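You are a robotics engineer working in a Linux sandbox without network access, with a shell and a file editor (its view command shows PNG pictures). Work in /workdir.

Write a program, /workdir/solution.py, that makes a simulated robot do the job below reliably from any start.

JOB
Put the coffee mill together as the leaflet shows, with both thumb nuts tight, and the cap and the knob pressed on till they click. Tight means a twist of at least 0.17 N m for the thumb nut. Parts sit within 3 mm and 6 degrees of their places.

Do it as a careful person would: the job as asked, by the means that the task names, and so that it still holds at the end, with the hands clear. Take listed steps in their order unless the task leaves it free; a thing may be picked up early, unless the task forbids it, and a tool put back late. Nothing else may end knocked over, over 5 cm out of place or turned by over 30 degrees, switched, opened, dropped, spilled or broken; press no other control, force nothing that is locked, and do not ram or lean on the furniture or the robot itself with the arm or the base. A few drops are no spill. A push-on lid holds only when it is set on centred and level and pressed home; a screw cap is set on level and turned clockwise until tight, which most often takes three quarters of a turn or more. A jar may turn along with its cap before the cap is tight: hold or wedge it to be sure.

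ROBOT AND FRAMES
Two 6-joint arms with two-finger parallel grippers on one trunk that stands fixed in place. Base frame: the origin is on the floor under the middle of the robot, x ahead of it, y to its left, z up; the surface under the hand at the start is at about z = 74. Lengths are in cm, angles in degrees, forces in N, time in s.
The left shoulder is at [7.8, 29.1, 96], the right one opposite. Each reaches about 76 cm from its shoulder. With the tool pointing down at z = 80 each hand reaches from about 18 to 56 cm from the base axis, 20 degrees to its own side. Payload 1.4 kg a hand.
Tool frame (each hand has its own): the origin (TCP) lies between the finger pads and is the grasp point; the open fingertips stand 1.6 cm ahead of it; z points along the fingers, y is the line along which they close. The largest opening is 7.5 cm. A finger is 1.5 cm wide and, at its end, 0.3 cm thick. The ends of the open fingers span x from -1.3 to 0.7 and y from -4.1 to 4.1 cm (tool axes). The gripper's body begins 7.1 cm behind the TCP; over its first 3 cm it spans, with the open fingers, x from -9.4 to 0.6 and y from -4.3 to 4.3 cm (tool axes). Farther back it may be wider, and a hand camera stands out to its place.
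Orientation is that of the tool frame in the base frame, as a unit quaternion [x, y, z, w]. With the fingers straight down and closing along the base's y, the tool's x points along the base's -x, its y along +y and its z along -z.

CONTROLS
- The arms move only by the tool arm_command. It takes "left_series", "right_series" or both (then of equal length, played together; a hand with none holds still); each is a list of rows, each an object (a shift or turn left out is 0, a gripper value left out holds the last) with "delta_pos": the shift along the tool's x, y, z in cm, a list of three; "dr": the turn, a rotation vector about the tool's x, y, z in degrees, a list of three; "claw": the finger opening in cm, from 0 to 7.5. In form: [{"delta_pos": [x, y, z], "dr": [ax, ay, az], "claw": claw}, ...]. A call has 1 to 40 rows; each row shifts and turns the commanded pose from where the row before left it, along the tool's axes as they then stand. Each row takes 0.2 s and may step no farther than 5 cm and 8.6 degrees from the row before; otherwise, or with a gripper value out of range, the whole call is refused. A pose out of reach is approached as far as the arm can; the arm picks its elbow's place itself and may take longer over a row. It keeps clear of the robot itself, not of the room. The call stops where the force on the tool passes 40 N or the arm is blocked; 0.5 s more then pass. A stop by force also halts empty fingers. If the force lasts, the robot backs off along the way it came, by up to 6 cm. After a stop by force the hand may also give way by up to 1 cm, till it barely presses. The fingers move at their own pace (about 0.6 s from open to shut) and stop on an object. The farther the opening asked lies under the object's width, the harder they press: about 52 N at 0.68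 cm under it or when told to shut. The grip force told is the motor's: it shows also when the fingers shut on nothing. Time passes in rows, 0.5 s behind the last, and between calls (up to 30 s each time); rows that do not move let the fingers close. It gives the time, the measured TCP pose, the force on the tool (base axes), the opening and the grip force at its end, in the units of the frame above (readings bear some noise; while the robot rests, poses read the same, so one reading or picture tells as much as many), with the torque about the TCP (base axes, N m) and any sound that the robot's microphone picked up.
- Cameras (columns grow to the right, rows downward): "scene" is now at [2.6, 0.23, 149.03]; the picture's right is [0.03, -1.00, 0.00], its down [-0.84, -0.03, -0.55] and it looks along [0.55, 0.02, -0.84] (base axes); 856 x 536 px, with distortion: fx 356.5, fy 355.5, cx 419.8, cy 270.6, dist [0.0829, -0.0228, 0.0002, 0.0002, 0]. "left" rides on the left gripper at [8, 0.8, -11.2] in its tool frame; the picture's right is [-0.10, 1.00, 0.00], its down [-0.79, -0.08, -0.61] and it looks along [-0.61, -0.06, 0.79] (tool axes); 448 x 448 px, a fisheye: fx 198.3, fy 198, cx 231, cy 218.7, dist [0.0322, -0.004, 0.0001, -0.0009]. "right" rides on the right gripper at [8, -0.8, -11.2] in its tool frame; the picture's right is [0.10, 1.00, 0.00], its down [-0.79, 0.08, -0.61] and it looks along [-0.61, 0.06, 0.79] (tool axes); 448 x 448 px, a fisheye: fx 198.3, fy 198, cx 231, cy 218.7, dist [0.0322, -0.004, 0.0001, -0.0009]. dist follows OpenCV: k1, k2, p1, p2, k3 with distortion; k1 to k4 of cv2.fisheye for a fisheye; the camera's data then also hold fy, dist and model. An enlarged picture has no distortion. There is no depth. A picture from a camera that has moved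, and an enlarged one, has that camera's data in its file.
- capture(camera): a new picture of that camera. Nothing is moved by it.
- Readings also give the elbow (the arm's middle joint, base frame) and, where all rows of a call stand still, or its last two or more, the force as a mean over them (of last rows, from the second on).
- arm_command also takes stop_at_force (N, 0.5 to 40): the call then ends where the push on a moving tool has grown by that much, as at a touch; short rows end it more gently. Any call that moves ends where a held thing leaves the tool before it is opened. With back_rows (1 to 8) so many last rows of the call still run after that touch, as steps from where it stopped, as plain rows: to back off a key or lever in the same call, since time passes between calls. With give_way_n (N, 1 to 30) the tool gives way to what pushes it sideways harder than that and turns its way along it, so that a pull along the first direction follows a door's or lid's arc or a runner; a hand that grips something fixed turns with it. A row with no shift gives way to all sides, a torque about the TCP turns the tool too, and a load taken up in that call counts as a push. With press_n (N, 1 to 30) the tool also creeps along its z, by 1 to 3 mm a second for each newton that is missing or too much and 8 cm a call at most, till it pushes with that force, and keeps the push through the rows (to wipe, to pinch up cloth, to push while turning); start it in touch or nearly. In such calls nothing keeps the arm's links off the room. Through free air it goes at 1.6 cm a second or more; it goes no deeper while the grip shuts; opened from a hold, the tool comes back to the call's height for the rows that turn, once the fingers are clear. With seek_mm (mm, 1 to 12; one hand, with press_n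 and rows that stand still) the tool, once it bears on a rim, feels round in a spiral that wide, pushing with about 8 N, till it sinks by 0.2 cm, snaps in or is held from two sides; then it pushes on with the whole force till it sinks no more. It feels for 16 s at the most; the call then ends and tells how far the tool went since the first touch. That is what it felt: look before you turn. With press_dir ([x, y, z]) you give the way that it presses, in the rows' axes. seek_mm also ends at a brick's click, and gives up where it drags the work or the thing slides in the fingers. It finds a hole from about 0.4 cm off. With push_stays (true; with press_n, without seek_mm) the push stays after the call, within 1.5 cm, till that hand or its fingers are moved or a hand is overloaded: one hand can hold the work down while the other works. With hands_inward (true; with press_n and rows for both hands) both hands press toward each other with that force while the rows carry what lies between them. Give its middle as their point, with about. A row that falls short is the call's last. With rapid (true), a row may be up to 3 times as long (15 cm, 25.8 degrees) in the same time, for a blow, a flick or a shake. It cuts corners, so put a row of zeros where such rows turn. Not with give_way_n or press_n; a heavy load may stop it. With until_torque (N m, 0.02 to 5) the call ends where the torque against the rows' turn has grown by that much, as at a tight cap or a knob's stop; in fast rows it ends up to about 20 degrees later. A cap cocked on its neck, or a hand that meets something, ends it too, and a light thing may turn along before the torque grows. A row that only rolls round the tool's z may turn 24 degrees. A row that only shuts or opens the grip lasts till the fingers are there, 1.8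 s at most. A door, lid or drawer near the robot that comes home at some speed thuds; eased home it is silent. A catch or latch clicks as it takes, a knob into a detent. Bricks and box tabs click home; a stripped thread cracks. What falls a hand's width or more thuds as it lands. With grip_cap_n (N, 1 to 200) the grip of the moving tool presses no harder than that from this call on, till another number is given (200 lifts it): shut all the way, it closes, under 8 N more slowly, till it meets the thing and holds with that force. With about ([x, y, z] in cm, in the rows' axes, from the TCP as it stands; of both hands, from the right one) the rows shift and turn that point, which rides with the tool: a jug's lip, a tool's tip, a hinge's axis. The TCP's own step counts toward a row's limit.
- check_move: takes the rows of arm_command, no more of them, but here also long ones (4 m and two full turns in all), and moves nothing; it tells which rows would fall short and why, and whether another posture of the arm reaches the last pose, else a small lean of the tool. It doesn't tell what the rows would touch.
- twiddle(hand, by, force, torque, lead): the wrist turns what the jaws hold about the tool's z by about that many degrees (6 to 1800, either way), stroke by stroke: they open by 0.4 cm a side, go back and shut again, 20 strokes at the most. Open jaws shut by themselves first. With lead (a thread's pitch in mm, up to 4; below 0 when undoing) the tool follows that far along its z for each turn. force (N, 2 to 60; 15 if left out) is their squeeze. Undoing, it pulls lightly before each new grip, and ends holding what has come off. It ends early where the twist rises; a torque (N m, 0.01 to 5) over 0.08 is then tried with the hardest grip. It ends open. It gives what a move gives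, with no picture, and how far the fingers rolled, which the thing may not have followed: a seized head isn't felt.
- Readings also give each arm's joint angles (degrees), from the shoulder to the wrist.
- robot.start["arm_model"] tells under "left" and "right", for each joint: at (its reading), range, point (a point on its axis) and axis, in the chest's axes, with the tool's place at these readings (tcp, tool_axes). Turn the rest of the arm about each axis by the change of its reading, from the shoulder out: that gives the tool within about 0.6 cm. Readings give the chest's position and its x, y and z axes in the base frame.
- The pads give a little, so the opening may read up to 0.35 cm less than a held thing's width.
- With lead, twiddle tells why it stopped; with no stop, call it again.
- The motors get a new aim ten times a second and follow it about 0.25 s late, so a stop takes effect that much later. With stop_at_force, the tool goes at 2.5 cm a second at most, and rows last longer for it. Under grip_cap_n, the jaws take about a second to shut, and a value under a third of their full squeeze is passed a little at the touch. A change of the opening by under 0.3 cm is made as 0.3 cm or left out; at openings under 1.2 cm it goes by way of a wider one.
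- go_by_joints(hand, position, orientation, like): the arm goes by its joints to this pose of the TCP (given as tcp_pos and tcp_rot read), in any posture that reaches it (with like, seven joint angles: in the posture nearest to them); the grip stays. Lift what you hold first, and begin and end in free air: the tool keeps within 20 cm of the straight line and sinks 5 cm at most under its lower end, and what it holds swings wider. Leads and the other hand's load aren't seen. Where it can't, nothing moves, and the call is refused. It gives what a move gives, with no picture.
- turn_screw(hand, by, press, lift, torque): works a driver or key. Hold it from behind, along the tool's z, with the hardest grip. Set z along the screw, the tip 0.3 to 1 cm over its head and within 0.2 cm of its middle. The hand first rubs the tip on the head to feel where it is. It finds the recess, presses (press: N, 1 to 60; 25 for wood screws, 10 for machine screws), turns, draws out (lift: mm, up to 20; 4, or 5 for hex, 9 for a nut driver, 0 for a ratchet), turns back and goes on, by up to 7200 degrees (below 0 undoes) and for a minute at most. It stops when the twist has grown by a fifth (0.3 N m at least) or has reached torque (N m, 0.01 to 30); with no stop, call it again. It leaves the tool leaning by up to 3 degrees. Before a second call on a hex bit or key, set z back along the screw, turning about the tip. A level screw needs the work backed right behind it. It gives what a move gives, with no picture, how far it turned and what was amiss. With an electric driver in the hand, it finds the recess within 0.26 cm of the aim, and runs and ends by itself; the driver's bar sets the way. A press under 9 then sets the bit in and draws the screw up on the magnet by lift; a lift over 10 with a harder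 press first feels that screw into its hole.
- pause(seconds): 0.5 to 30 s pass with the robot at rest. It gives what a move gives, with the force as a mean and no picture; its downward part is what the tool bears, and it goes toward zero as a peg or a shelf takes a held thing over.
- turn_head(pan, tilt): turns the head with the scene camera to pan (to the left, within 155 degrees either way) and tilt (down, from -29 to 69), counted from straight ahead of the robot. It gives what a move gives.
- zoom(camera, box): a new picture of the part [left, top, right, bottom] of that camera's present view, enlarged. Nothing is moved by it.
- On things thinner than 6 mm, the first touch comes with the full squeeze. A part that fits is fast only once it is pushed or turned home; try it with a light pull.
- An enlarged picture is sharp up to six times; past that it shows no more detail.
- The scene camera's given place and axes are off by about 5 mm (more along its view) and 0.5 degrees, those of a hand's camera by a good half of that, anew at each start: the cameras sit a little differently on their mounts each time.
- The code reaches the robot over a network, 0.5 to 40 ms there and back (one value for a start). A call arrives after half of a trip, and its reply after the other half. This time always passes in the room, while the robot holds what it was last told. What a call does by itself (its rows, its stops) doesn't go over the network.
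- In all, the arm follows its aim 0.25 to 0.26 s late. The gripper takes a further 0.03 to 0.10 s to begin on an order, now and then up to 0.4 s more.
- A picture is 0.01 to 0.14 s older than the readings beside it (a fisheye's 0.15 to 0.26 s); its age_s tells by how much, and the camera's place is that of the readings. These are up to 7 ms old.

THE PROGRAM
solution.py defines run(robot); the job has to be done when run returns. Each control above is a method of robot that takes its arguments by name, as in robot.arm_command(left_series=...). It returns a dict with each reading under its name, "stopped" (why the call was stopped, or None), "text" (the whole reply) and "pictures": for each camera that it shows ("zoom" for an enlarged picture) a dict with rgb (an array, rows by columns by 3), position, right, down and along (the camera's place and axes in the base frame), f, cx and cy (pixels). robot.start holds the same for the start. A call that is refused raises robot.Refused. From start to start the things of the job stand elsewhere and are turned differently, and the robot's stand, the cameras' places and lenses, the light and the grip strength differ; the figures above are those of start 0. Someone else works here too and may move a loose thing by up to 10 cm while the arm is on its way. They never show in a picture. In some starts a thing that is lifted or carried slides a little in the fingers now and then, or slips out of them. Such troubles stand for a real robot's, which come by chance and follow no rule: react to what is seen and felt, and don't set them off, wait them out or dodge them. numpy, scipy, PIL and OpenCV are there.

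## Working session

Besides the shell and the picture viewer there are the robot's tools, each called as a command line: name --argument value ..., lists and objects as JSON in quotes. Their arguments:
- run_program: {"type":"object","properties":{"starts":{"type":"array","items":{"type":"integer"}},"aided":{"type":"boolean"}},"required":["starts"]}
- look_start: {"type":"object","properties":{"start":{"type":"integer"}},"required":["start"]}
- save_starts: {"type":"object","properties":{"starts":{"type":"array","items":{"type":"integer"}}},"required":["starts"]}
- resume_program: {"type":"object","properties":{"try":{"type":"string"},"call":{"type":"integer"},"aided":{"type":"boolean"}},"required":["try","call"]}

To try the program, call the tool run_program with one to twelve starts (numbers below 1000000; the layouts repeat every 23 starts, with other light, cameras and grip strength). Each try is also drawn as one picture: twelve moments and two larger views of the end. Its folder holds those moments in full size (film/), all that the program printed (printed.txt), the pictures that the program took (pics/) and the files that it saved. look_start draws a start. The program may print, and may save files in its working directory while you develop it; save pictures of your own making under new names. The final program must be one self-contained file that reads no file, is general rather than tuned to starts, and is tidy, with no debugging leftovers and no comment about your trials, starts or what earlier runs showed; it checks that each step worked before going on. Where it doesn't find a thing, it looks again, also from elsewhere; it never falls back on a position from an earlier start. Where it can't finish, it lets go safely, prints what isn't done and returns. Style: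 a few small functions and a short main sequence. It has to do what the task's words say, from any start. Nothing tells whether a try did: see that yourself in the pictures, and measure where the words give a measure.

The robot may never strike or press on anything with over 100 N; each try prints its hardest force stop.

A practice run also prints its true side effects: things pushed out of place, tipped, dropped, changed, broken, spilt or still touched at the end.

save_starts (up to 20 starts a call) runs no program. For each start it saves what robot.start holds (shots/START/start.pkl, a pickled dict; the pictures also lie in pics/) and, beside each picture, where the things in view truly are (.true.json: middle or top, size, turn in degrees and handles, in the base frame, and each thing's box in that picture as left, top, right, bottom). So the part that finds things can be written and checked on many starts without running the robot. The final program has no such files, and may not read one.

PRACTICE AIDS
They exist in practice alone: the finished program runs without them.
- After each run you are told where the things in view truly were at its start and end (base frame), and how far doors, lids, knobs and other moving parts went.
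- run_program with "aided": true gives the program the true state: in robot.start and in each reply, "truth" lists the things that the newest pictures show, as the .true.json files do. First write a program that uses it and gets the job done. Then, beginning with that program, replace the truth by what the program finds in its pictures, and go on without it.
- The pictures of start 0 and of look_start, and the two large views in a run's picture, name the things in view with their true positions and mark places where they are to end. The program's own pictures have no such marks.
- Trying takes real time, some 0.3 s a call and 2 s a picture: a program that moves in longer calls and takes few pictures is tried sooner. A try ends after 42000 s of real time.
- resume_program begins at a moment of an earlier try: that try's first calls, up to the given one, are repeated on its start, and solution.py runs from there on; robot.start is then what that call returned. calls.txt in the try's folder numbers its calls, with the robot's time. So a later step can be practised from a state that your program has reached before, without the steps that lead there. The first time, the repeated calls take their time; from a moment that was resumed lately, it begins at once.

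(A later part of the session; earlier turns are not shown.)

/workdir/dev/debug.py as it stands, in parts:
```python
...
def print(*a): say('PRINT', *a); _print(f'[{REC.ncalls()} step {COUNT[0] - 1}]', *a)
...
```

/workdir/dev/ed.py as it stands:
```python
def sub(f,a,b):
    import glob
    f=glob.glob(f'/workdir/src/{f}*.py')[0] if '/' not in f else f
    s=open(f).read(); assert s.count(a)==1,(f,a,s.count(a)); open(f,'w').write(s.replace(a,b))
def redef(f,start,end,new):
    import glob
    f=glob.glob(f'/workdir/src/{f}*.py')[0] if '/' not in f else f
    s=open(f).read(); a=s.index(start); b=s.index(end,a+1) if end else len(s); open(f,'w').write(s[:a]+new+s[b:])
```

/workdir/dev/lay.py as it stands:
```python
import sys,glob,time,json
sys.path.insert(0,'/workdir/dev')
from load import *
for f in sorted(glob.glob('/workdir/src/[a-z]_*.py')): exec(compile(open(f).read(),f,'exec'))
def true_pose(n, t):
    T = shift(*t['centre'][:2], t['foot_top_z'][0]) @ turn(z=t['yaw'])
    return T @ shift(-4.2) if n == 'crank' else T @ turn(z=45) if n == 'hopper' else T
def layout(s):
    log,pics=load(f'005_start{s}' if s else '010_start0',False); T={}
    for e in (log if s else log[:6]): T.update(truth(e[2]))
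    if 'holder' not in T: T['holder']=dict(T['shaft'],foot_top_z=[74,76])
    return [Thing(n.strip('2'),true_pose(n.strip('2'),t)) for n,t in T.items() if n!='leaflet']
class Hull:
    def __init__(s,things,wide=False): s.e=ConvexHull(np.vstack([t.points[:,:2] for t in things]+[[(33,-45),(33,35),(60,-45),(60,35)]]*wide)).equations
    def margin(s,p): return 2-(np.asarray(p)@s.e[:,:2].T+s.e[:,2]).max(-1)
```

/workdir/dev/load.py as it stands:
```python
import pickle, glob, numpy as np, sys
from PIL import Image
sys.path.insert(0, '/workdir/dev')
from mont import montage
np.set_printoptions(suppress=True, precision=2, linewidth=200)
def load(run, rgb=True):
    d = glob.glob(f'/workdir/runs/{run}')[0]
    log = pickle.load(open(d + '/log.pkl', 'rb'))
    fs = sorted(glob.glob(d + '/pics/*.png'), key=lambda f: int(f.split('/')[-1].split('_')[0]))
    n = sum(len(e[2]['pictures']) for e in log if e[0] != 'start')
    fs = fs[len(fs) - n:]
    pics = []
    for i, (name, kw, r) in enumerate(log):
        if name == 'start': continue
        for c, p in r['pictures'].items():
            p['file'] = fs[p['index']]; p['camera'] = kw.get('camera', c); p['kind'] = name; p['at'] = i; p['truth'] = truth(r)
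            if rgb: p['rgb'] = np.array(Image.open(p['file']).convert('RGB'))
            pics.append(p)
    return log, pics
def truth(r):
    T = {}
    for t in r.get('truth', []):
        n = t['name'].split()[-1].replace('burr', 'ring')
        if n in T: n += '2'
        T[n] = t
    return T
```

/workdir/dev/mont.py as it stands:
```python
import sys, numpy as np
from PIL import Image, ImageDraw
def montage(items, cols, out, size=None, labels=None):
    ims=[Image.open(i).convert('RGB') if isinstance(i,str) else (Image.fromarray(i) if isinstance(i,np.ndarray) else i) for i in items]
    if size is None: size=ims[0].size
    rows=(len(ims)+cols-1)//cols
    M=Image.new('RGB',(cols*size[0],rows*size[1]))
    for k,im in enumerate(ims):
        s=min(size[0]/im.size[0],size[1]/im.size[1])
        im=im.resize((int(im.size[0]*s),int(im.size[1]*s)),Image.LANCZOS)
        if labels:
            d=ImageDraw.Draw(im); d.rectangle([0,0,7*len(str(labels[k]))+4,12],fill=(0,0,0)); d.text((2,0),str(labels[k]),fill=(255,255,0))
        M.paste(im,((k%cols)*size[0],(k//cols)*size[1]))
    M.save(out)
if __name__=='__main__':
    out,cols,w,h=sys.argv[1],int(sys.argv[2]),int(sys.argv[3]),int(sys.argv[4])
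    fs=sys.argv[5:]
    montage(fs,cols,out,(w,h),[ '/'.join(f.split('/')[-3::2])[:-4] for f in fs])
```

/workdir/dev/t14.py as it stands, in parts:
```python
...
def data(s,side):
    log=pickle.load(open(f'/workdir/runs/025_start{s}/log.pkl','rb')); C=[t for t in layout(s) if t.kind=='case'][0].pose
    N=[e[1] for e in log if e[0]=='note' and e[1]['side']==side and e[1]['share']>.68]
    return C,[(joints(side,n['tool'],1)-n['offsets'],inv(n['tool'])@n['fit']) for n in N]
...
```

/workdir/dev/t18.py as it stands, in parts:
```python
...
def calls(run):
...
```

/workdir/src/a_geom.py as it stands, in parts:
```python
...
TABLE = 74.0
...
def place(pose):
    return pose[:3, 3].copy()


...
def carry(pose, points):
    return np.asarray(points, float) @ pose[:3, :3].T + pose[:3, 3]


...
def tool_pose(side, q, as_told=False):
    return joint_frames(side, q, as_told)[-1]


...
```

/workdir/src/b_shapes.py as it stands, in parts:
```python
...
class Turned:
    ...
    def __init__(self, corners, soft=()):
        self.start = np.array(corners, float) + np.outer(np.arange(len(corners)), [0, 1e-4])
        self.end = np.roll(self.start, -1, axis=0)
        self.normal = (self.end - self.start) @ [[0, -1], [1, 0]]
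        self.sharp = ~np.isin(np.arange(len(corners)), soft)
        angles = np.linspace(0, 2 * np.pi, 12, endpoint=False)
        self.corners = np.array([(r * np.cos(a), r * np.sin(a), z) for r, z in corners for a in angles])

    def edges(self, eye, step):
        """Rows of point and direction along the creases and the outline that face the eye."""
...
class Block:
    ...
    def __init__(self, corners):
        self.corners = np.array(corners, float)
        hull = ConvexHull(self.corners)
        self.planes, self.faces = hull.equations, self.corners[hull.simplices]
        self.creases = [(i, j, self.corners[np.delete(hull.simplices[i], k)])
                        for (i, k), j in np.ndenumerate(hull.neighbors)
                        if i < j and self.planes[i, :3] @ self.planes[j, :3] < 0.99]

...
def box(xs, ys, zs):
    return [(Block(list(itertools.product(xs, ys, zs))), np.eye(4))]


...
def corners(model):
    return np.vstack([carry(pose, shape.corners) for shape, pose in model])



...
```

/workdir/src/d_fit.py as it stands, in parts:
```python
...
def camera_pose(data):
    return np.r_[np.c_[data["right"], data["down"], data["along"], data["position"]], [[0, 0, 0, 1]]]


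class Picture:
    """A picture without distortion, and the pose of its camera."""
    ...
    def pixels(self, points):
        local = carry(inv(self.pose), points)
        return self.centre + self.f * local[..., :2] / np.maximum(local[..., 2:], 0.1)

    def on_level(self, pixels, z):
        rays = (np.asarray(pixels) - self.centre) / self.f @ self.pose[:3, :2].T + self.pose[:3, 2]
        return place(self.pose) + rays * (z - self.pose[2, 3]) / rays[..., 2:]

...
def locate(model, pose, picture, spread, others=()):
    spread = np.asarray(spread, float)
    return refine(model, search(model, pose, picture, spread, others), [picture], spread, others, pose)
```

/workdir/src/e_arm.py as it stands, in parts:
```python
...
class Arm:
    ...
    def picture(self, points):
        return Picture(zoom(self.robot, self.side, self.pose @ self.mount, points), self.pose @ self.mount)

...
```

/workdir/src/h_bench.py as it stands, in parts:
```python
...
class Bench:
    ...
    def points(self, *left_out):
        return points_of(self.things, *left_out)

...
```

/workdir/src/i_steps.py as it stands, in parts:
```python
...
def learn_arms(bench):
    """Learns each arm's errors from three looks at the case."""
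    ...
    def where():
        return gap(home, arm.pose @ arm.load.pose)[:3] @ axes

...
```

View /workdir/tmp/m.png

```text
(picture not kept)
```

```bash
cd /workdir/dev; cat > t19.py <<'EOF'
from t18 import *
for run,k in (('027',557),('029',83)):
  for n,s,Q,q0,q1,r in calls(run):
    if n==k: print(len(Q),place(tool_pose(s,q0,True)),place(tool_pose(s,q1,True)),place(tool_pose(s,Q[-1],True)),r[s+'_grip_width'])
EOF
python -W ignore t19.py; grep "pick right ring" ../runs/029_start7/log.txt | cut -c1-80; cd ..; ls runs/027_start2/film shots | tr '\n' ' '; ls runs/029_start7/pics | tail -3; python - <<'EOF'
import pickle
L=pickle.load(open('/workdir/runs/027_start2/log.pkl','rb'))
print([t for t in [e for e in L if e[0]=='capture'][-1][2]['truth'] if 'spacer' in t['name']])
EOF
```

```text
20 [ 67.17 -23.87  80.01] [53.53 -7.61 98.69] [47.65  2.01 99.13] 0.0
20 [45.85 -6.51 81.41] [47.34 -5.75 92.12] [35.51  8.99 99.93] 0.0
[74 207s] pick right ring [47.20 -6.50 74.00] lean 35 w 4.03 q [ 29.00  35.00 11
[86 235s] pick right ring [ 46.30 -11.70  74.00] lean 35 w 4.03 q [ 22.00  31.00
runs/027_start2/film: 00_0s.png 01_71s.png 02_120s.png 03_197s.png 04_277s.png 05_441s.png 06_611s.png 07_885s.png 08_984s.png 09_1169s.png 10_1368s.png 11_1444s.png  shots: 0 1 10 11 12 2 23 24 25 3 4 46 47 5 6 7 8 9 392_zoom.png
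393_zoom.json
393_zoom.png
[{'name': 'steel spacer', 'centre': [74.2, -15.2, 74.8], 'size': [1.8, 1.8, 1.0], 'yaw': -137.0, 'tilt': 90, 'foot_top_z': [73.7, 76.0]}]
```

```bash
cd /workdir
python dev/mont.py tmp/m.png 3 520 326 $(for i in 1 2 3 4 5 6 7 8 9 10 11 12; do ls runs/005_start$i/pics/*_scene.png | tail -1; done)
```

```text
(no output)
```

View /workdir/tmp/m.png

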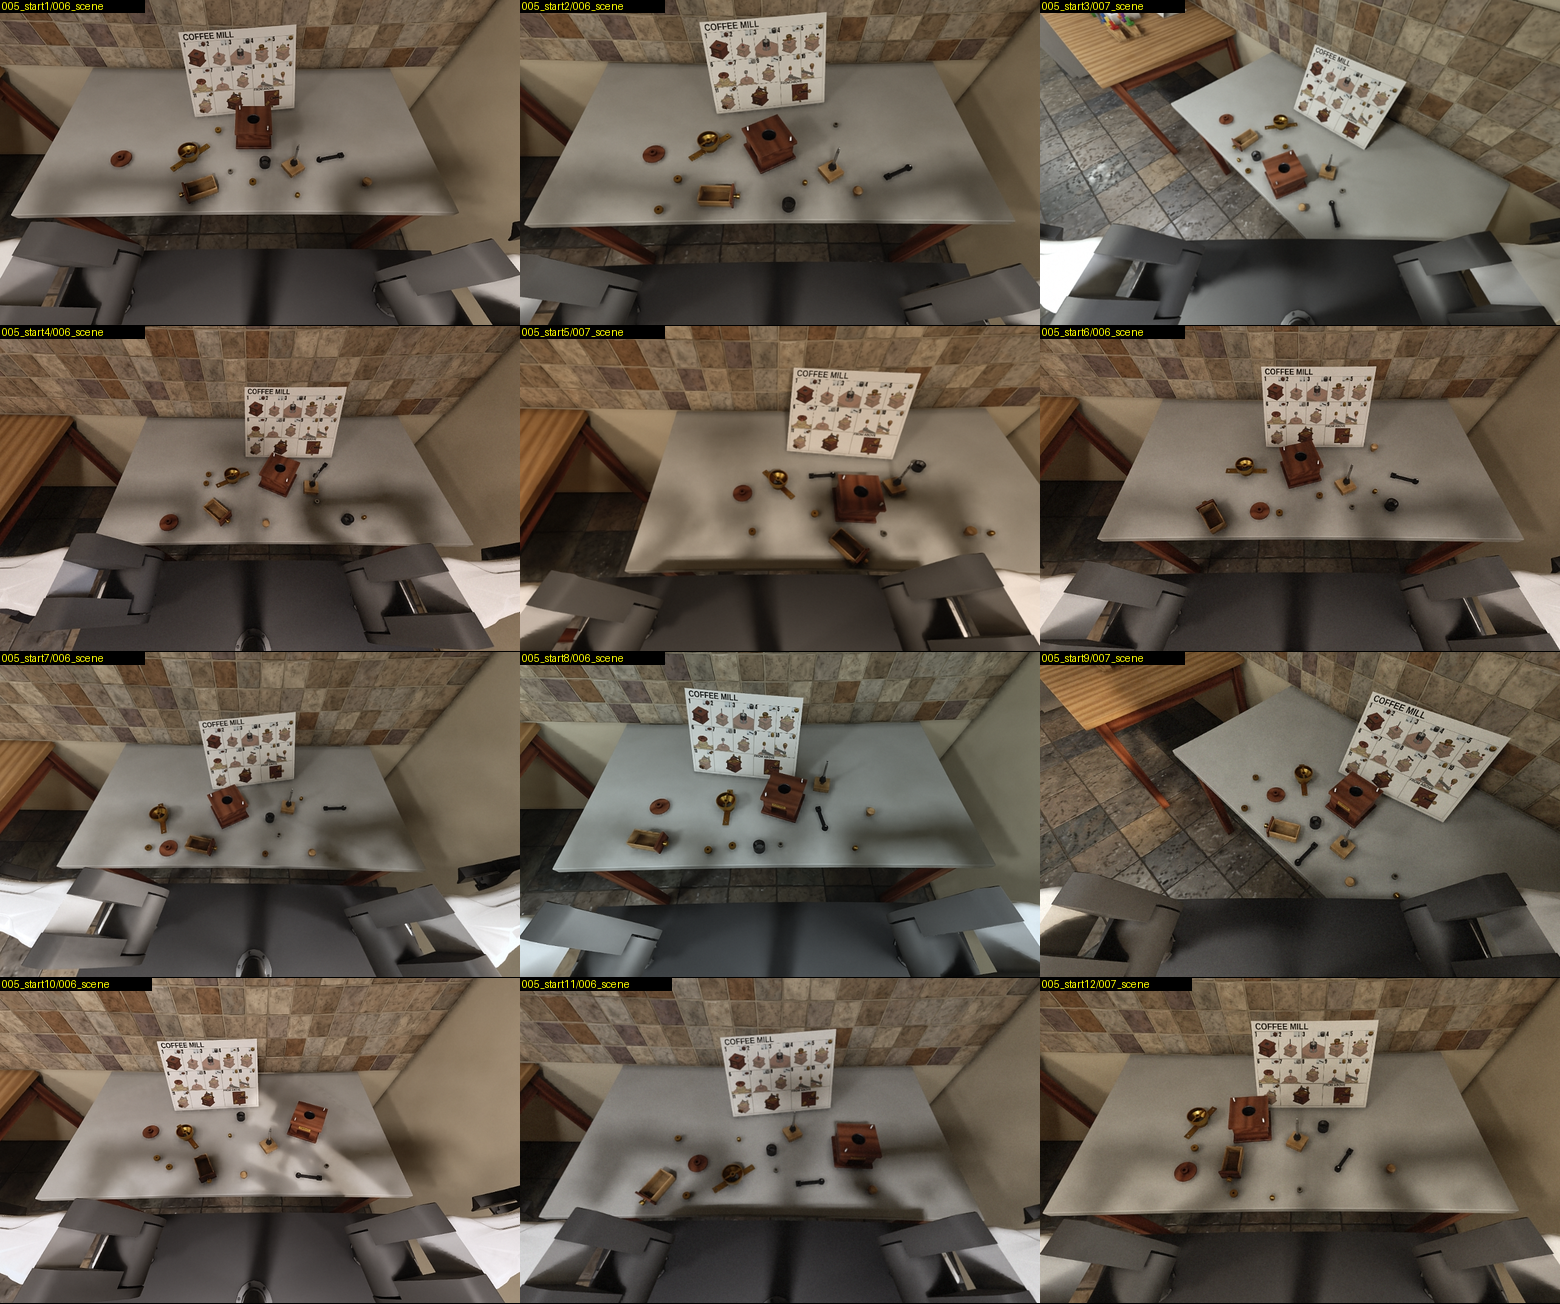

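```bash
cd /workdir
cat > src/g_find.py <<'EOF'
# ---------------------------------------------------------------- finding things on the table


def overview(robot):
    """One large picture of the table, put together from six enlarged ones of the head's camera."""
    robot.turn_head(pan=0, tilt=58)
    pose = camera_pose(robot.capture(camera="scene")["pictures"]["scene"])
    whole = {"rgb": np.zeros((840, 2020, 3), np.uint8), "f": 1000, "cx": 1010, "cy": 430}
    for x, y in itertools.product((-0.66, 0.66, 0), (-0.21, 0.19)):
        tile = zoom(robot, "scene", pose, carry(pose, [[x, y - 0.235, 1], [x, y + 0.235, 1]]))
        warp = lens_matrix(whole) @ (inv(pose) @ camera_pose(tile))[:3, :3] @ inv(lens_matrix(tile))
        cv2.warpPerspective(tile["rgb"], warp, (2020, 840), whole["rgb"], borderMode=cv2.BORDER_TRANSPARENT)
    return Picture(whole, pose)


def lens_matrix(data):
    return np.array([[data["f"], 0, data["cx"]], [0, data["f"], data["cy"]], [0, 0, 1]])


def silhouette(picture, shapes, low=(0, 0), size=None):
    """The pixels that the shapes cover, in the whole picture or in a part of it."""
    canvas = np.zeros((picture.size if size is None else size)[::-1], np.uint8)
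    for shape, pose in shapes:
        for piece in shape.pieces:
            pixels = 8 * (picture.pixels(carry(pose, piece)) - low)
            cv2.fillConvexPoly(canvas, cv2.convexHull(pixels.astype(np.int32)), 1, shift=3)
    return canvas


EOF
python - <<'EOF'
import sys; sys.path.insert(0,'/workdir/dev')
from ed import *
sub('b',"for r, z in corners for a in angles])\n","for r, z in corners for a in angles])\n        self.pieces = [self.corners[12 * k:12 * k + 24] for k in np.flatnonzero(self.normal[:, 0] > 0.02)]\n")
sub('b',"        hull = ConvexHull(self.corners)\n","        hull, self.pieces = ConvexHull(self.corners), [self.corners]\n")
sub('d',"        local = carry(inv(self.pose), points)\n        return self.centre","        local = (points - self.pose[:3, 3]) @ self.pose[:3, :3]\n        return self.centre")
EOF
cd dev; cat > sv.py <<'EOF'
from lay import *
import lay
class Replay:
    def __init__(s,n):
        _,pics=load(f'005_start{n}'); s.scene=pics[0]; s.tiles=pics[1:7]; s.start={'pictures':{'scene':s.scene}}
    def turn_head(s,**k): pass
    def capture(s,**k): return {'pictures':{'scene':s.scene}}
    def zoom(s,camera,box):
        c=(np.add(box[:2],box[2:])/2-[s.scene['cx'],s.scene['cy']])/s.scene['f']
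        return {'pictures':{'zoom':min(s.tiles,key=lambda t:norm((np.array([428,268])-[t['cx'],t['cy']])/t['f']-c))}}
EOF
cat > t19.py <<'EOF'
from sv import *
import collections
C=collections.defaultdict(list); ims=[]
for n in range(1,13):
    R=Replay(n); p=overview(R); th=layout(n); L=np.log(p.smooth+5); ch=L@np.array([[1,0,1/3],[-1,1,1/3],[0,-1,1/3]],np.float32)
    S=[]
    for t in th:
        f=locate(t.model,t.pose,p,[.8,.8,.02,.1,.1,2]); t.pose=f.pose; S.append(silhouette(p,t.shapes)>0); C[t.kind+' share'].append([f.share])
    reg=(silhouette(p,box((36,55),(-30,20),(73.9,74)))>0)&~ndimage.binary_dilation(np.any(S,0),iterations=6); med=np.median(ch[reg],0)
    for t,s in zip(th,S): C[t.kind].append(np.median(ch[s],0)-np.median(ch[ndimage.binary_dilation(s,iterations=12)&~np.any(S,0)],0))
    print(n,round(R.tiles[0]['f']),med,np.percentile(ch[reg]-med,[.2,99.8],axis=0).T.ravel(),round(p.grain,1))
for k,v in C.items(): print(k,np.min(v,0),np.max(v,0),end=' ' if 'share' in k else '\n')
EOF
python -W ignore t19.py
```

```text
1 1095 [0.07 0.08 4.87] [-0.02  0.04 -0.02  0.08 -0.56  0.16] 0.5
2 1095 [0.06 0.1  4.8 ] [-0.02  0.03 -0.02  0.04 -0.44  0.18] 0.5
3 1095 [-0.    0.06  4.94] [-0.02  0.09 -0.04  0.11 -0.98  0.32] 0.7
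4 1095 [0.11 0.11 4.65] [-0.03  0.12 -0.03  0.19 -1.1   0.26] 0.8
5 1095 [0.11 0.16 4.73] [-0.02  0.11 -0.03  0.17 -1.01  0.27] 0.5
6 1095 [0.09 0.11 4.75] [-0.02  0.03 -0.02  0.05 -0.37  0.19] 0.9
7 1096 [0.04 0.07 4.64] [-0.02  0.09 -0.03  0.12 -0.79  0.21] 0.6
8 1095 [-0.05  0.03  4.8 ] [-0.01  0.05 -0.02  0.1  -0.6   0.23] 0.5
9 1095 [0.03 0.09 4.82] [-0.02  0.15 -0.03  0.16 -1.42  0.29] 1.3
10 1094 [0.07 0.06 5.01] [-0.02  0.14 -0.03  0.21 -1.26  0.25] 0.5
11 1095 [0.03 0.04 4.72] [-0.02  0.07 -0.02  0.12 -0.84  0.2 ] 0.9
12 1095 [0.07 0.13 4.77] [-0.02  0.06 -0.03  0.1  -0.67  0.19] 1.0
case share [0.62] [0.88] shaft share [0.65] [0.87] ring share [0.69] [0.89] hopper share [0.71] [0.86] lid share [0.75] [0.93] spacer share [0.69] [0.88] crank share [0.56] [0.8] drawer share [0.75] [0.88] nut share [0.74] [0.95] cap share [0.7] [0.95] knob share [0.59] [0.9] holder share [0.64] [0.91] case [ 0.48  0.19 -0.88] [ 0.55  0.33 -0.54]
shaft [ 0.01 -0.01 -0.87] [ 0.07  0.04 -0.5 ]
ring [ 0.   -0.02 -1.26] [ 0.03  0.01 -1.03]
hopper [ 0.32  0.69 -0.97] [ 0.4   0.82 -0.72]
lid [ 0.52  0.28 -0.89] [ 0.58  0.36 -0.77]
spacer [-0.01  0.01 -0.7 ] [0.07 0.12 0.1 ]
crank [-0.   -0.04 -1.49] [ 0.05  0.02 -1.21]
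drawer [ 0.24  0.22 -1.04] [ 0.35  0.4  -0.37]
nut [ 0.3   0.7  -1.14] [ 0.41  0.94 -0.45]
cap [ 0.22  0.63 -0.9 ] [ 0.31  0.8  -0.47]
knob [ 0.2   0.31 -0.27] [ 0.28  0.4  -0.01]
holder [ 0.19  0.28 -0.31] [ 0.24  0.41 -0.12]
```

```bash
cd /workdir; cat >> src/g_find.py <<'EOF'
def disc(radius):
    return cv2.getStructuringElement(cv2.MORPH_ELLIPSE, (2 * radius + 1,) * 2)


class Table:
    """The outline of the table's top."""

    def __init__(self, points):
        self.sides = ConvexHull(points[:, :2]).equations

    def margin(self, spots):
        return -(np.asarray(spots) @ self.sides[:, :2].T + self.sides[:, 2]).max(-1)


class View:
    """A picture of the table, sorted into bare table (-1), things on it (1), and what tells nothing (0)."""

    def __init__(self, picture, table=None):
        self.picture = picture
        self.tints = np.log(picture.smooth + 5) @ np.float32([[1, 0, 1 / 3], [-1, 1, 1 / 3], [0, -1, 1 / 3]])
        spots = picture.on_level(np.moveaxis(np.indices(picture.size[::-1])[::-1], 0, -1), TABLE)
        ahead = (np.abs(spots[..., :2] - [45, 0]) < [25, 45]).all(-1)
        light = cv2.GaussianBlur(self.tints[..., 2], (0, 0), 0.8)
        steep = np.hypot(*np.gradient(light))
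        plain = steep - cv2.morphologyEx(steep, cv2.MORPH_OPEN, disc(4)) < 0.018
        warm = self.tints[..., :2].sum(-1)
        self.coloured = warm - np.median(warm[ahead & plain & (warm < 0.6)]) > 0.42
        count, regions = cv2.connectedComponents(cv2.morphologyEx(np.uint8(plain & ~self.coloured), cv2.MORPH_OPEN, disc(5)))
        self.bare = regions == 1 + np.bincount(regions[ahead], minlength=count)[1:].argmax()
        self.table = table or Table(spots[self.bare])
        self.marks = np.where(cv2.dilate(np.uint8(self.bare), disc(2)), -1, self.table.margin(spots[::4, ::4, :2]).repeat(4, 0).repeat(4, 1) > 0).astype(np.float32)


EOF
cd dev; cat > t19.py <<'EOF'
from sv import *
ims=[]
for n in (3,4,5,9,10,11):
    p=overview(Replay(n)); t=time.time(); v=View(p); im=p.rgb.copy(); im[v.marks==0]//=3; im[v.marks==1]=im[v.marks==1]//2+np.uint8([0,120,0]); ims.append(im[:,250:1770]); print(time.time()-t,len(v.table.sides))
montage(ims,2,'/workdir/tmp/m.png',(760,420))
EOF
python -W ignore t19.py
```

```text
0.47999143600463867 24
0.4389195442199707 28
0.4426002502441406 18
0.3559262752532959 22
0.37268948554992676 20
0.45826125144958496 15
```

View /workdir/tmp/m.png

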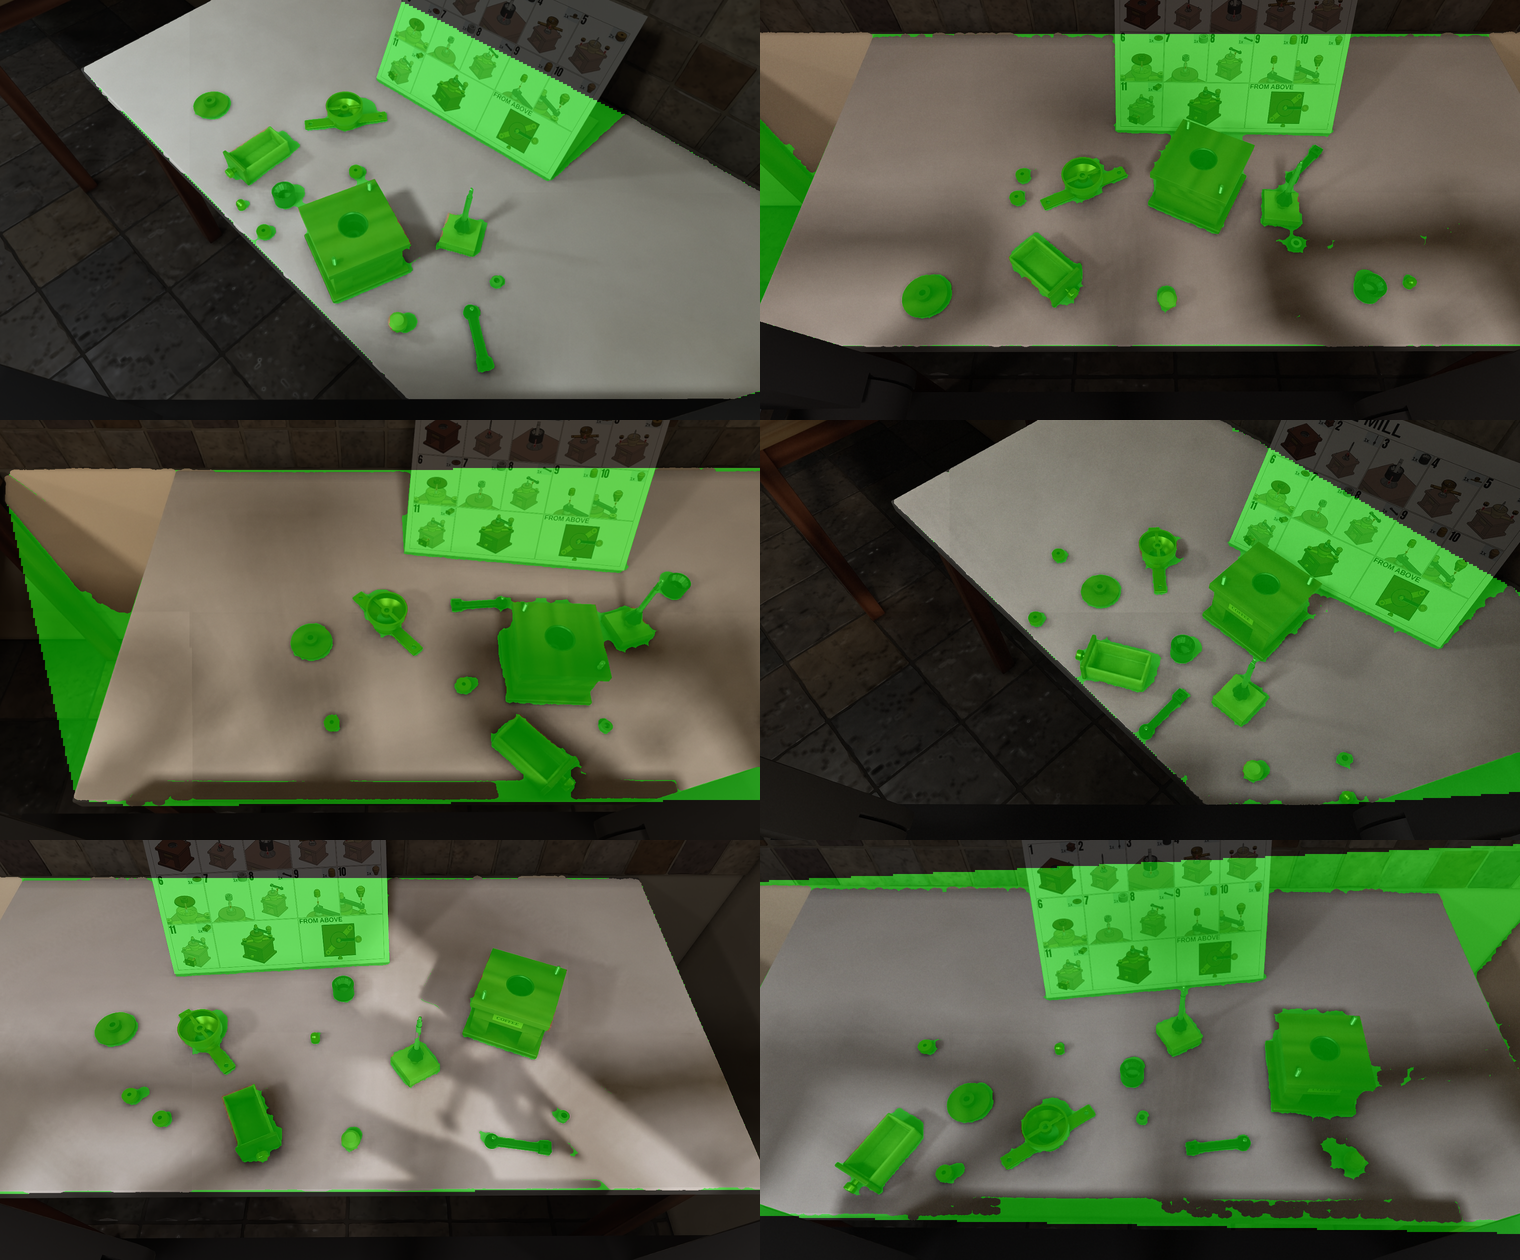

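```bash
cd /workdir && ls && ls src dev && wc src/*
```

```text
dev
old
pics
runs
shots
solution.py
src
start0
tmp
dev:
arm0.py
base0.py
bundle.py
cam.pkl
debug.py
dry.sh
ed.py
exp.py
fake.py
fing.py
fing2.py
kin.pkl
lay.py
load.py
mk.py
mk.sh
mont.py
o1.txt
o2.txt
par.json
pm.py
rec.py
stub.py
sv.py
t1.py
t10.py
t11.py
t12.py
t13.py
t14.py
t15.py
t16.py
t17.py
t18.py
t19.py
t2.py
t3.py
t4.py
t5.py
t6.py
t7.py
t8.py
t9.py

src:
a_geom.py
b_shapes.py
c_parts.py
d_fit.py
e_arm.py
f_plan.py
g_find.py
h_bench.py
i_steps.py
j_main.py
  142   640  5084 src/a_geom.py
  133   858  6543 src/b_shapes.py
   76   588  4326 src/c_parts.py
  124   928  7491 src/d_fit.py
  194  1198 10383 src/e_arm.py
  330  2322 17210 src/f_plan.py
   62   325  3004 src/g_find.py
  136   642  5847 src/h_bench.py
  273  1393 11756 src/i_steps.py
   35   160  1428 src/j_main.py
 1505  9054 73072 total
```

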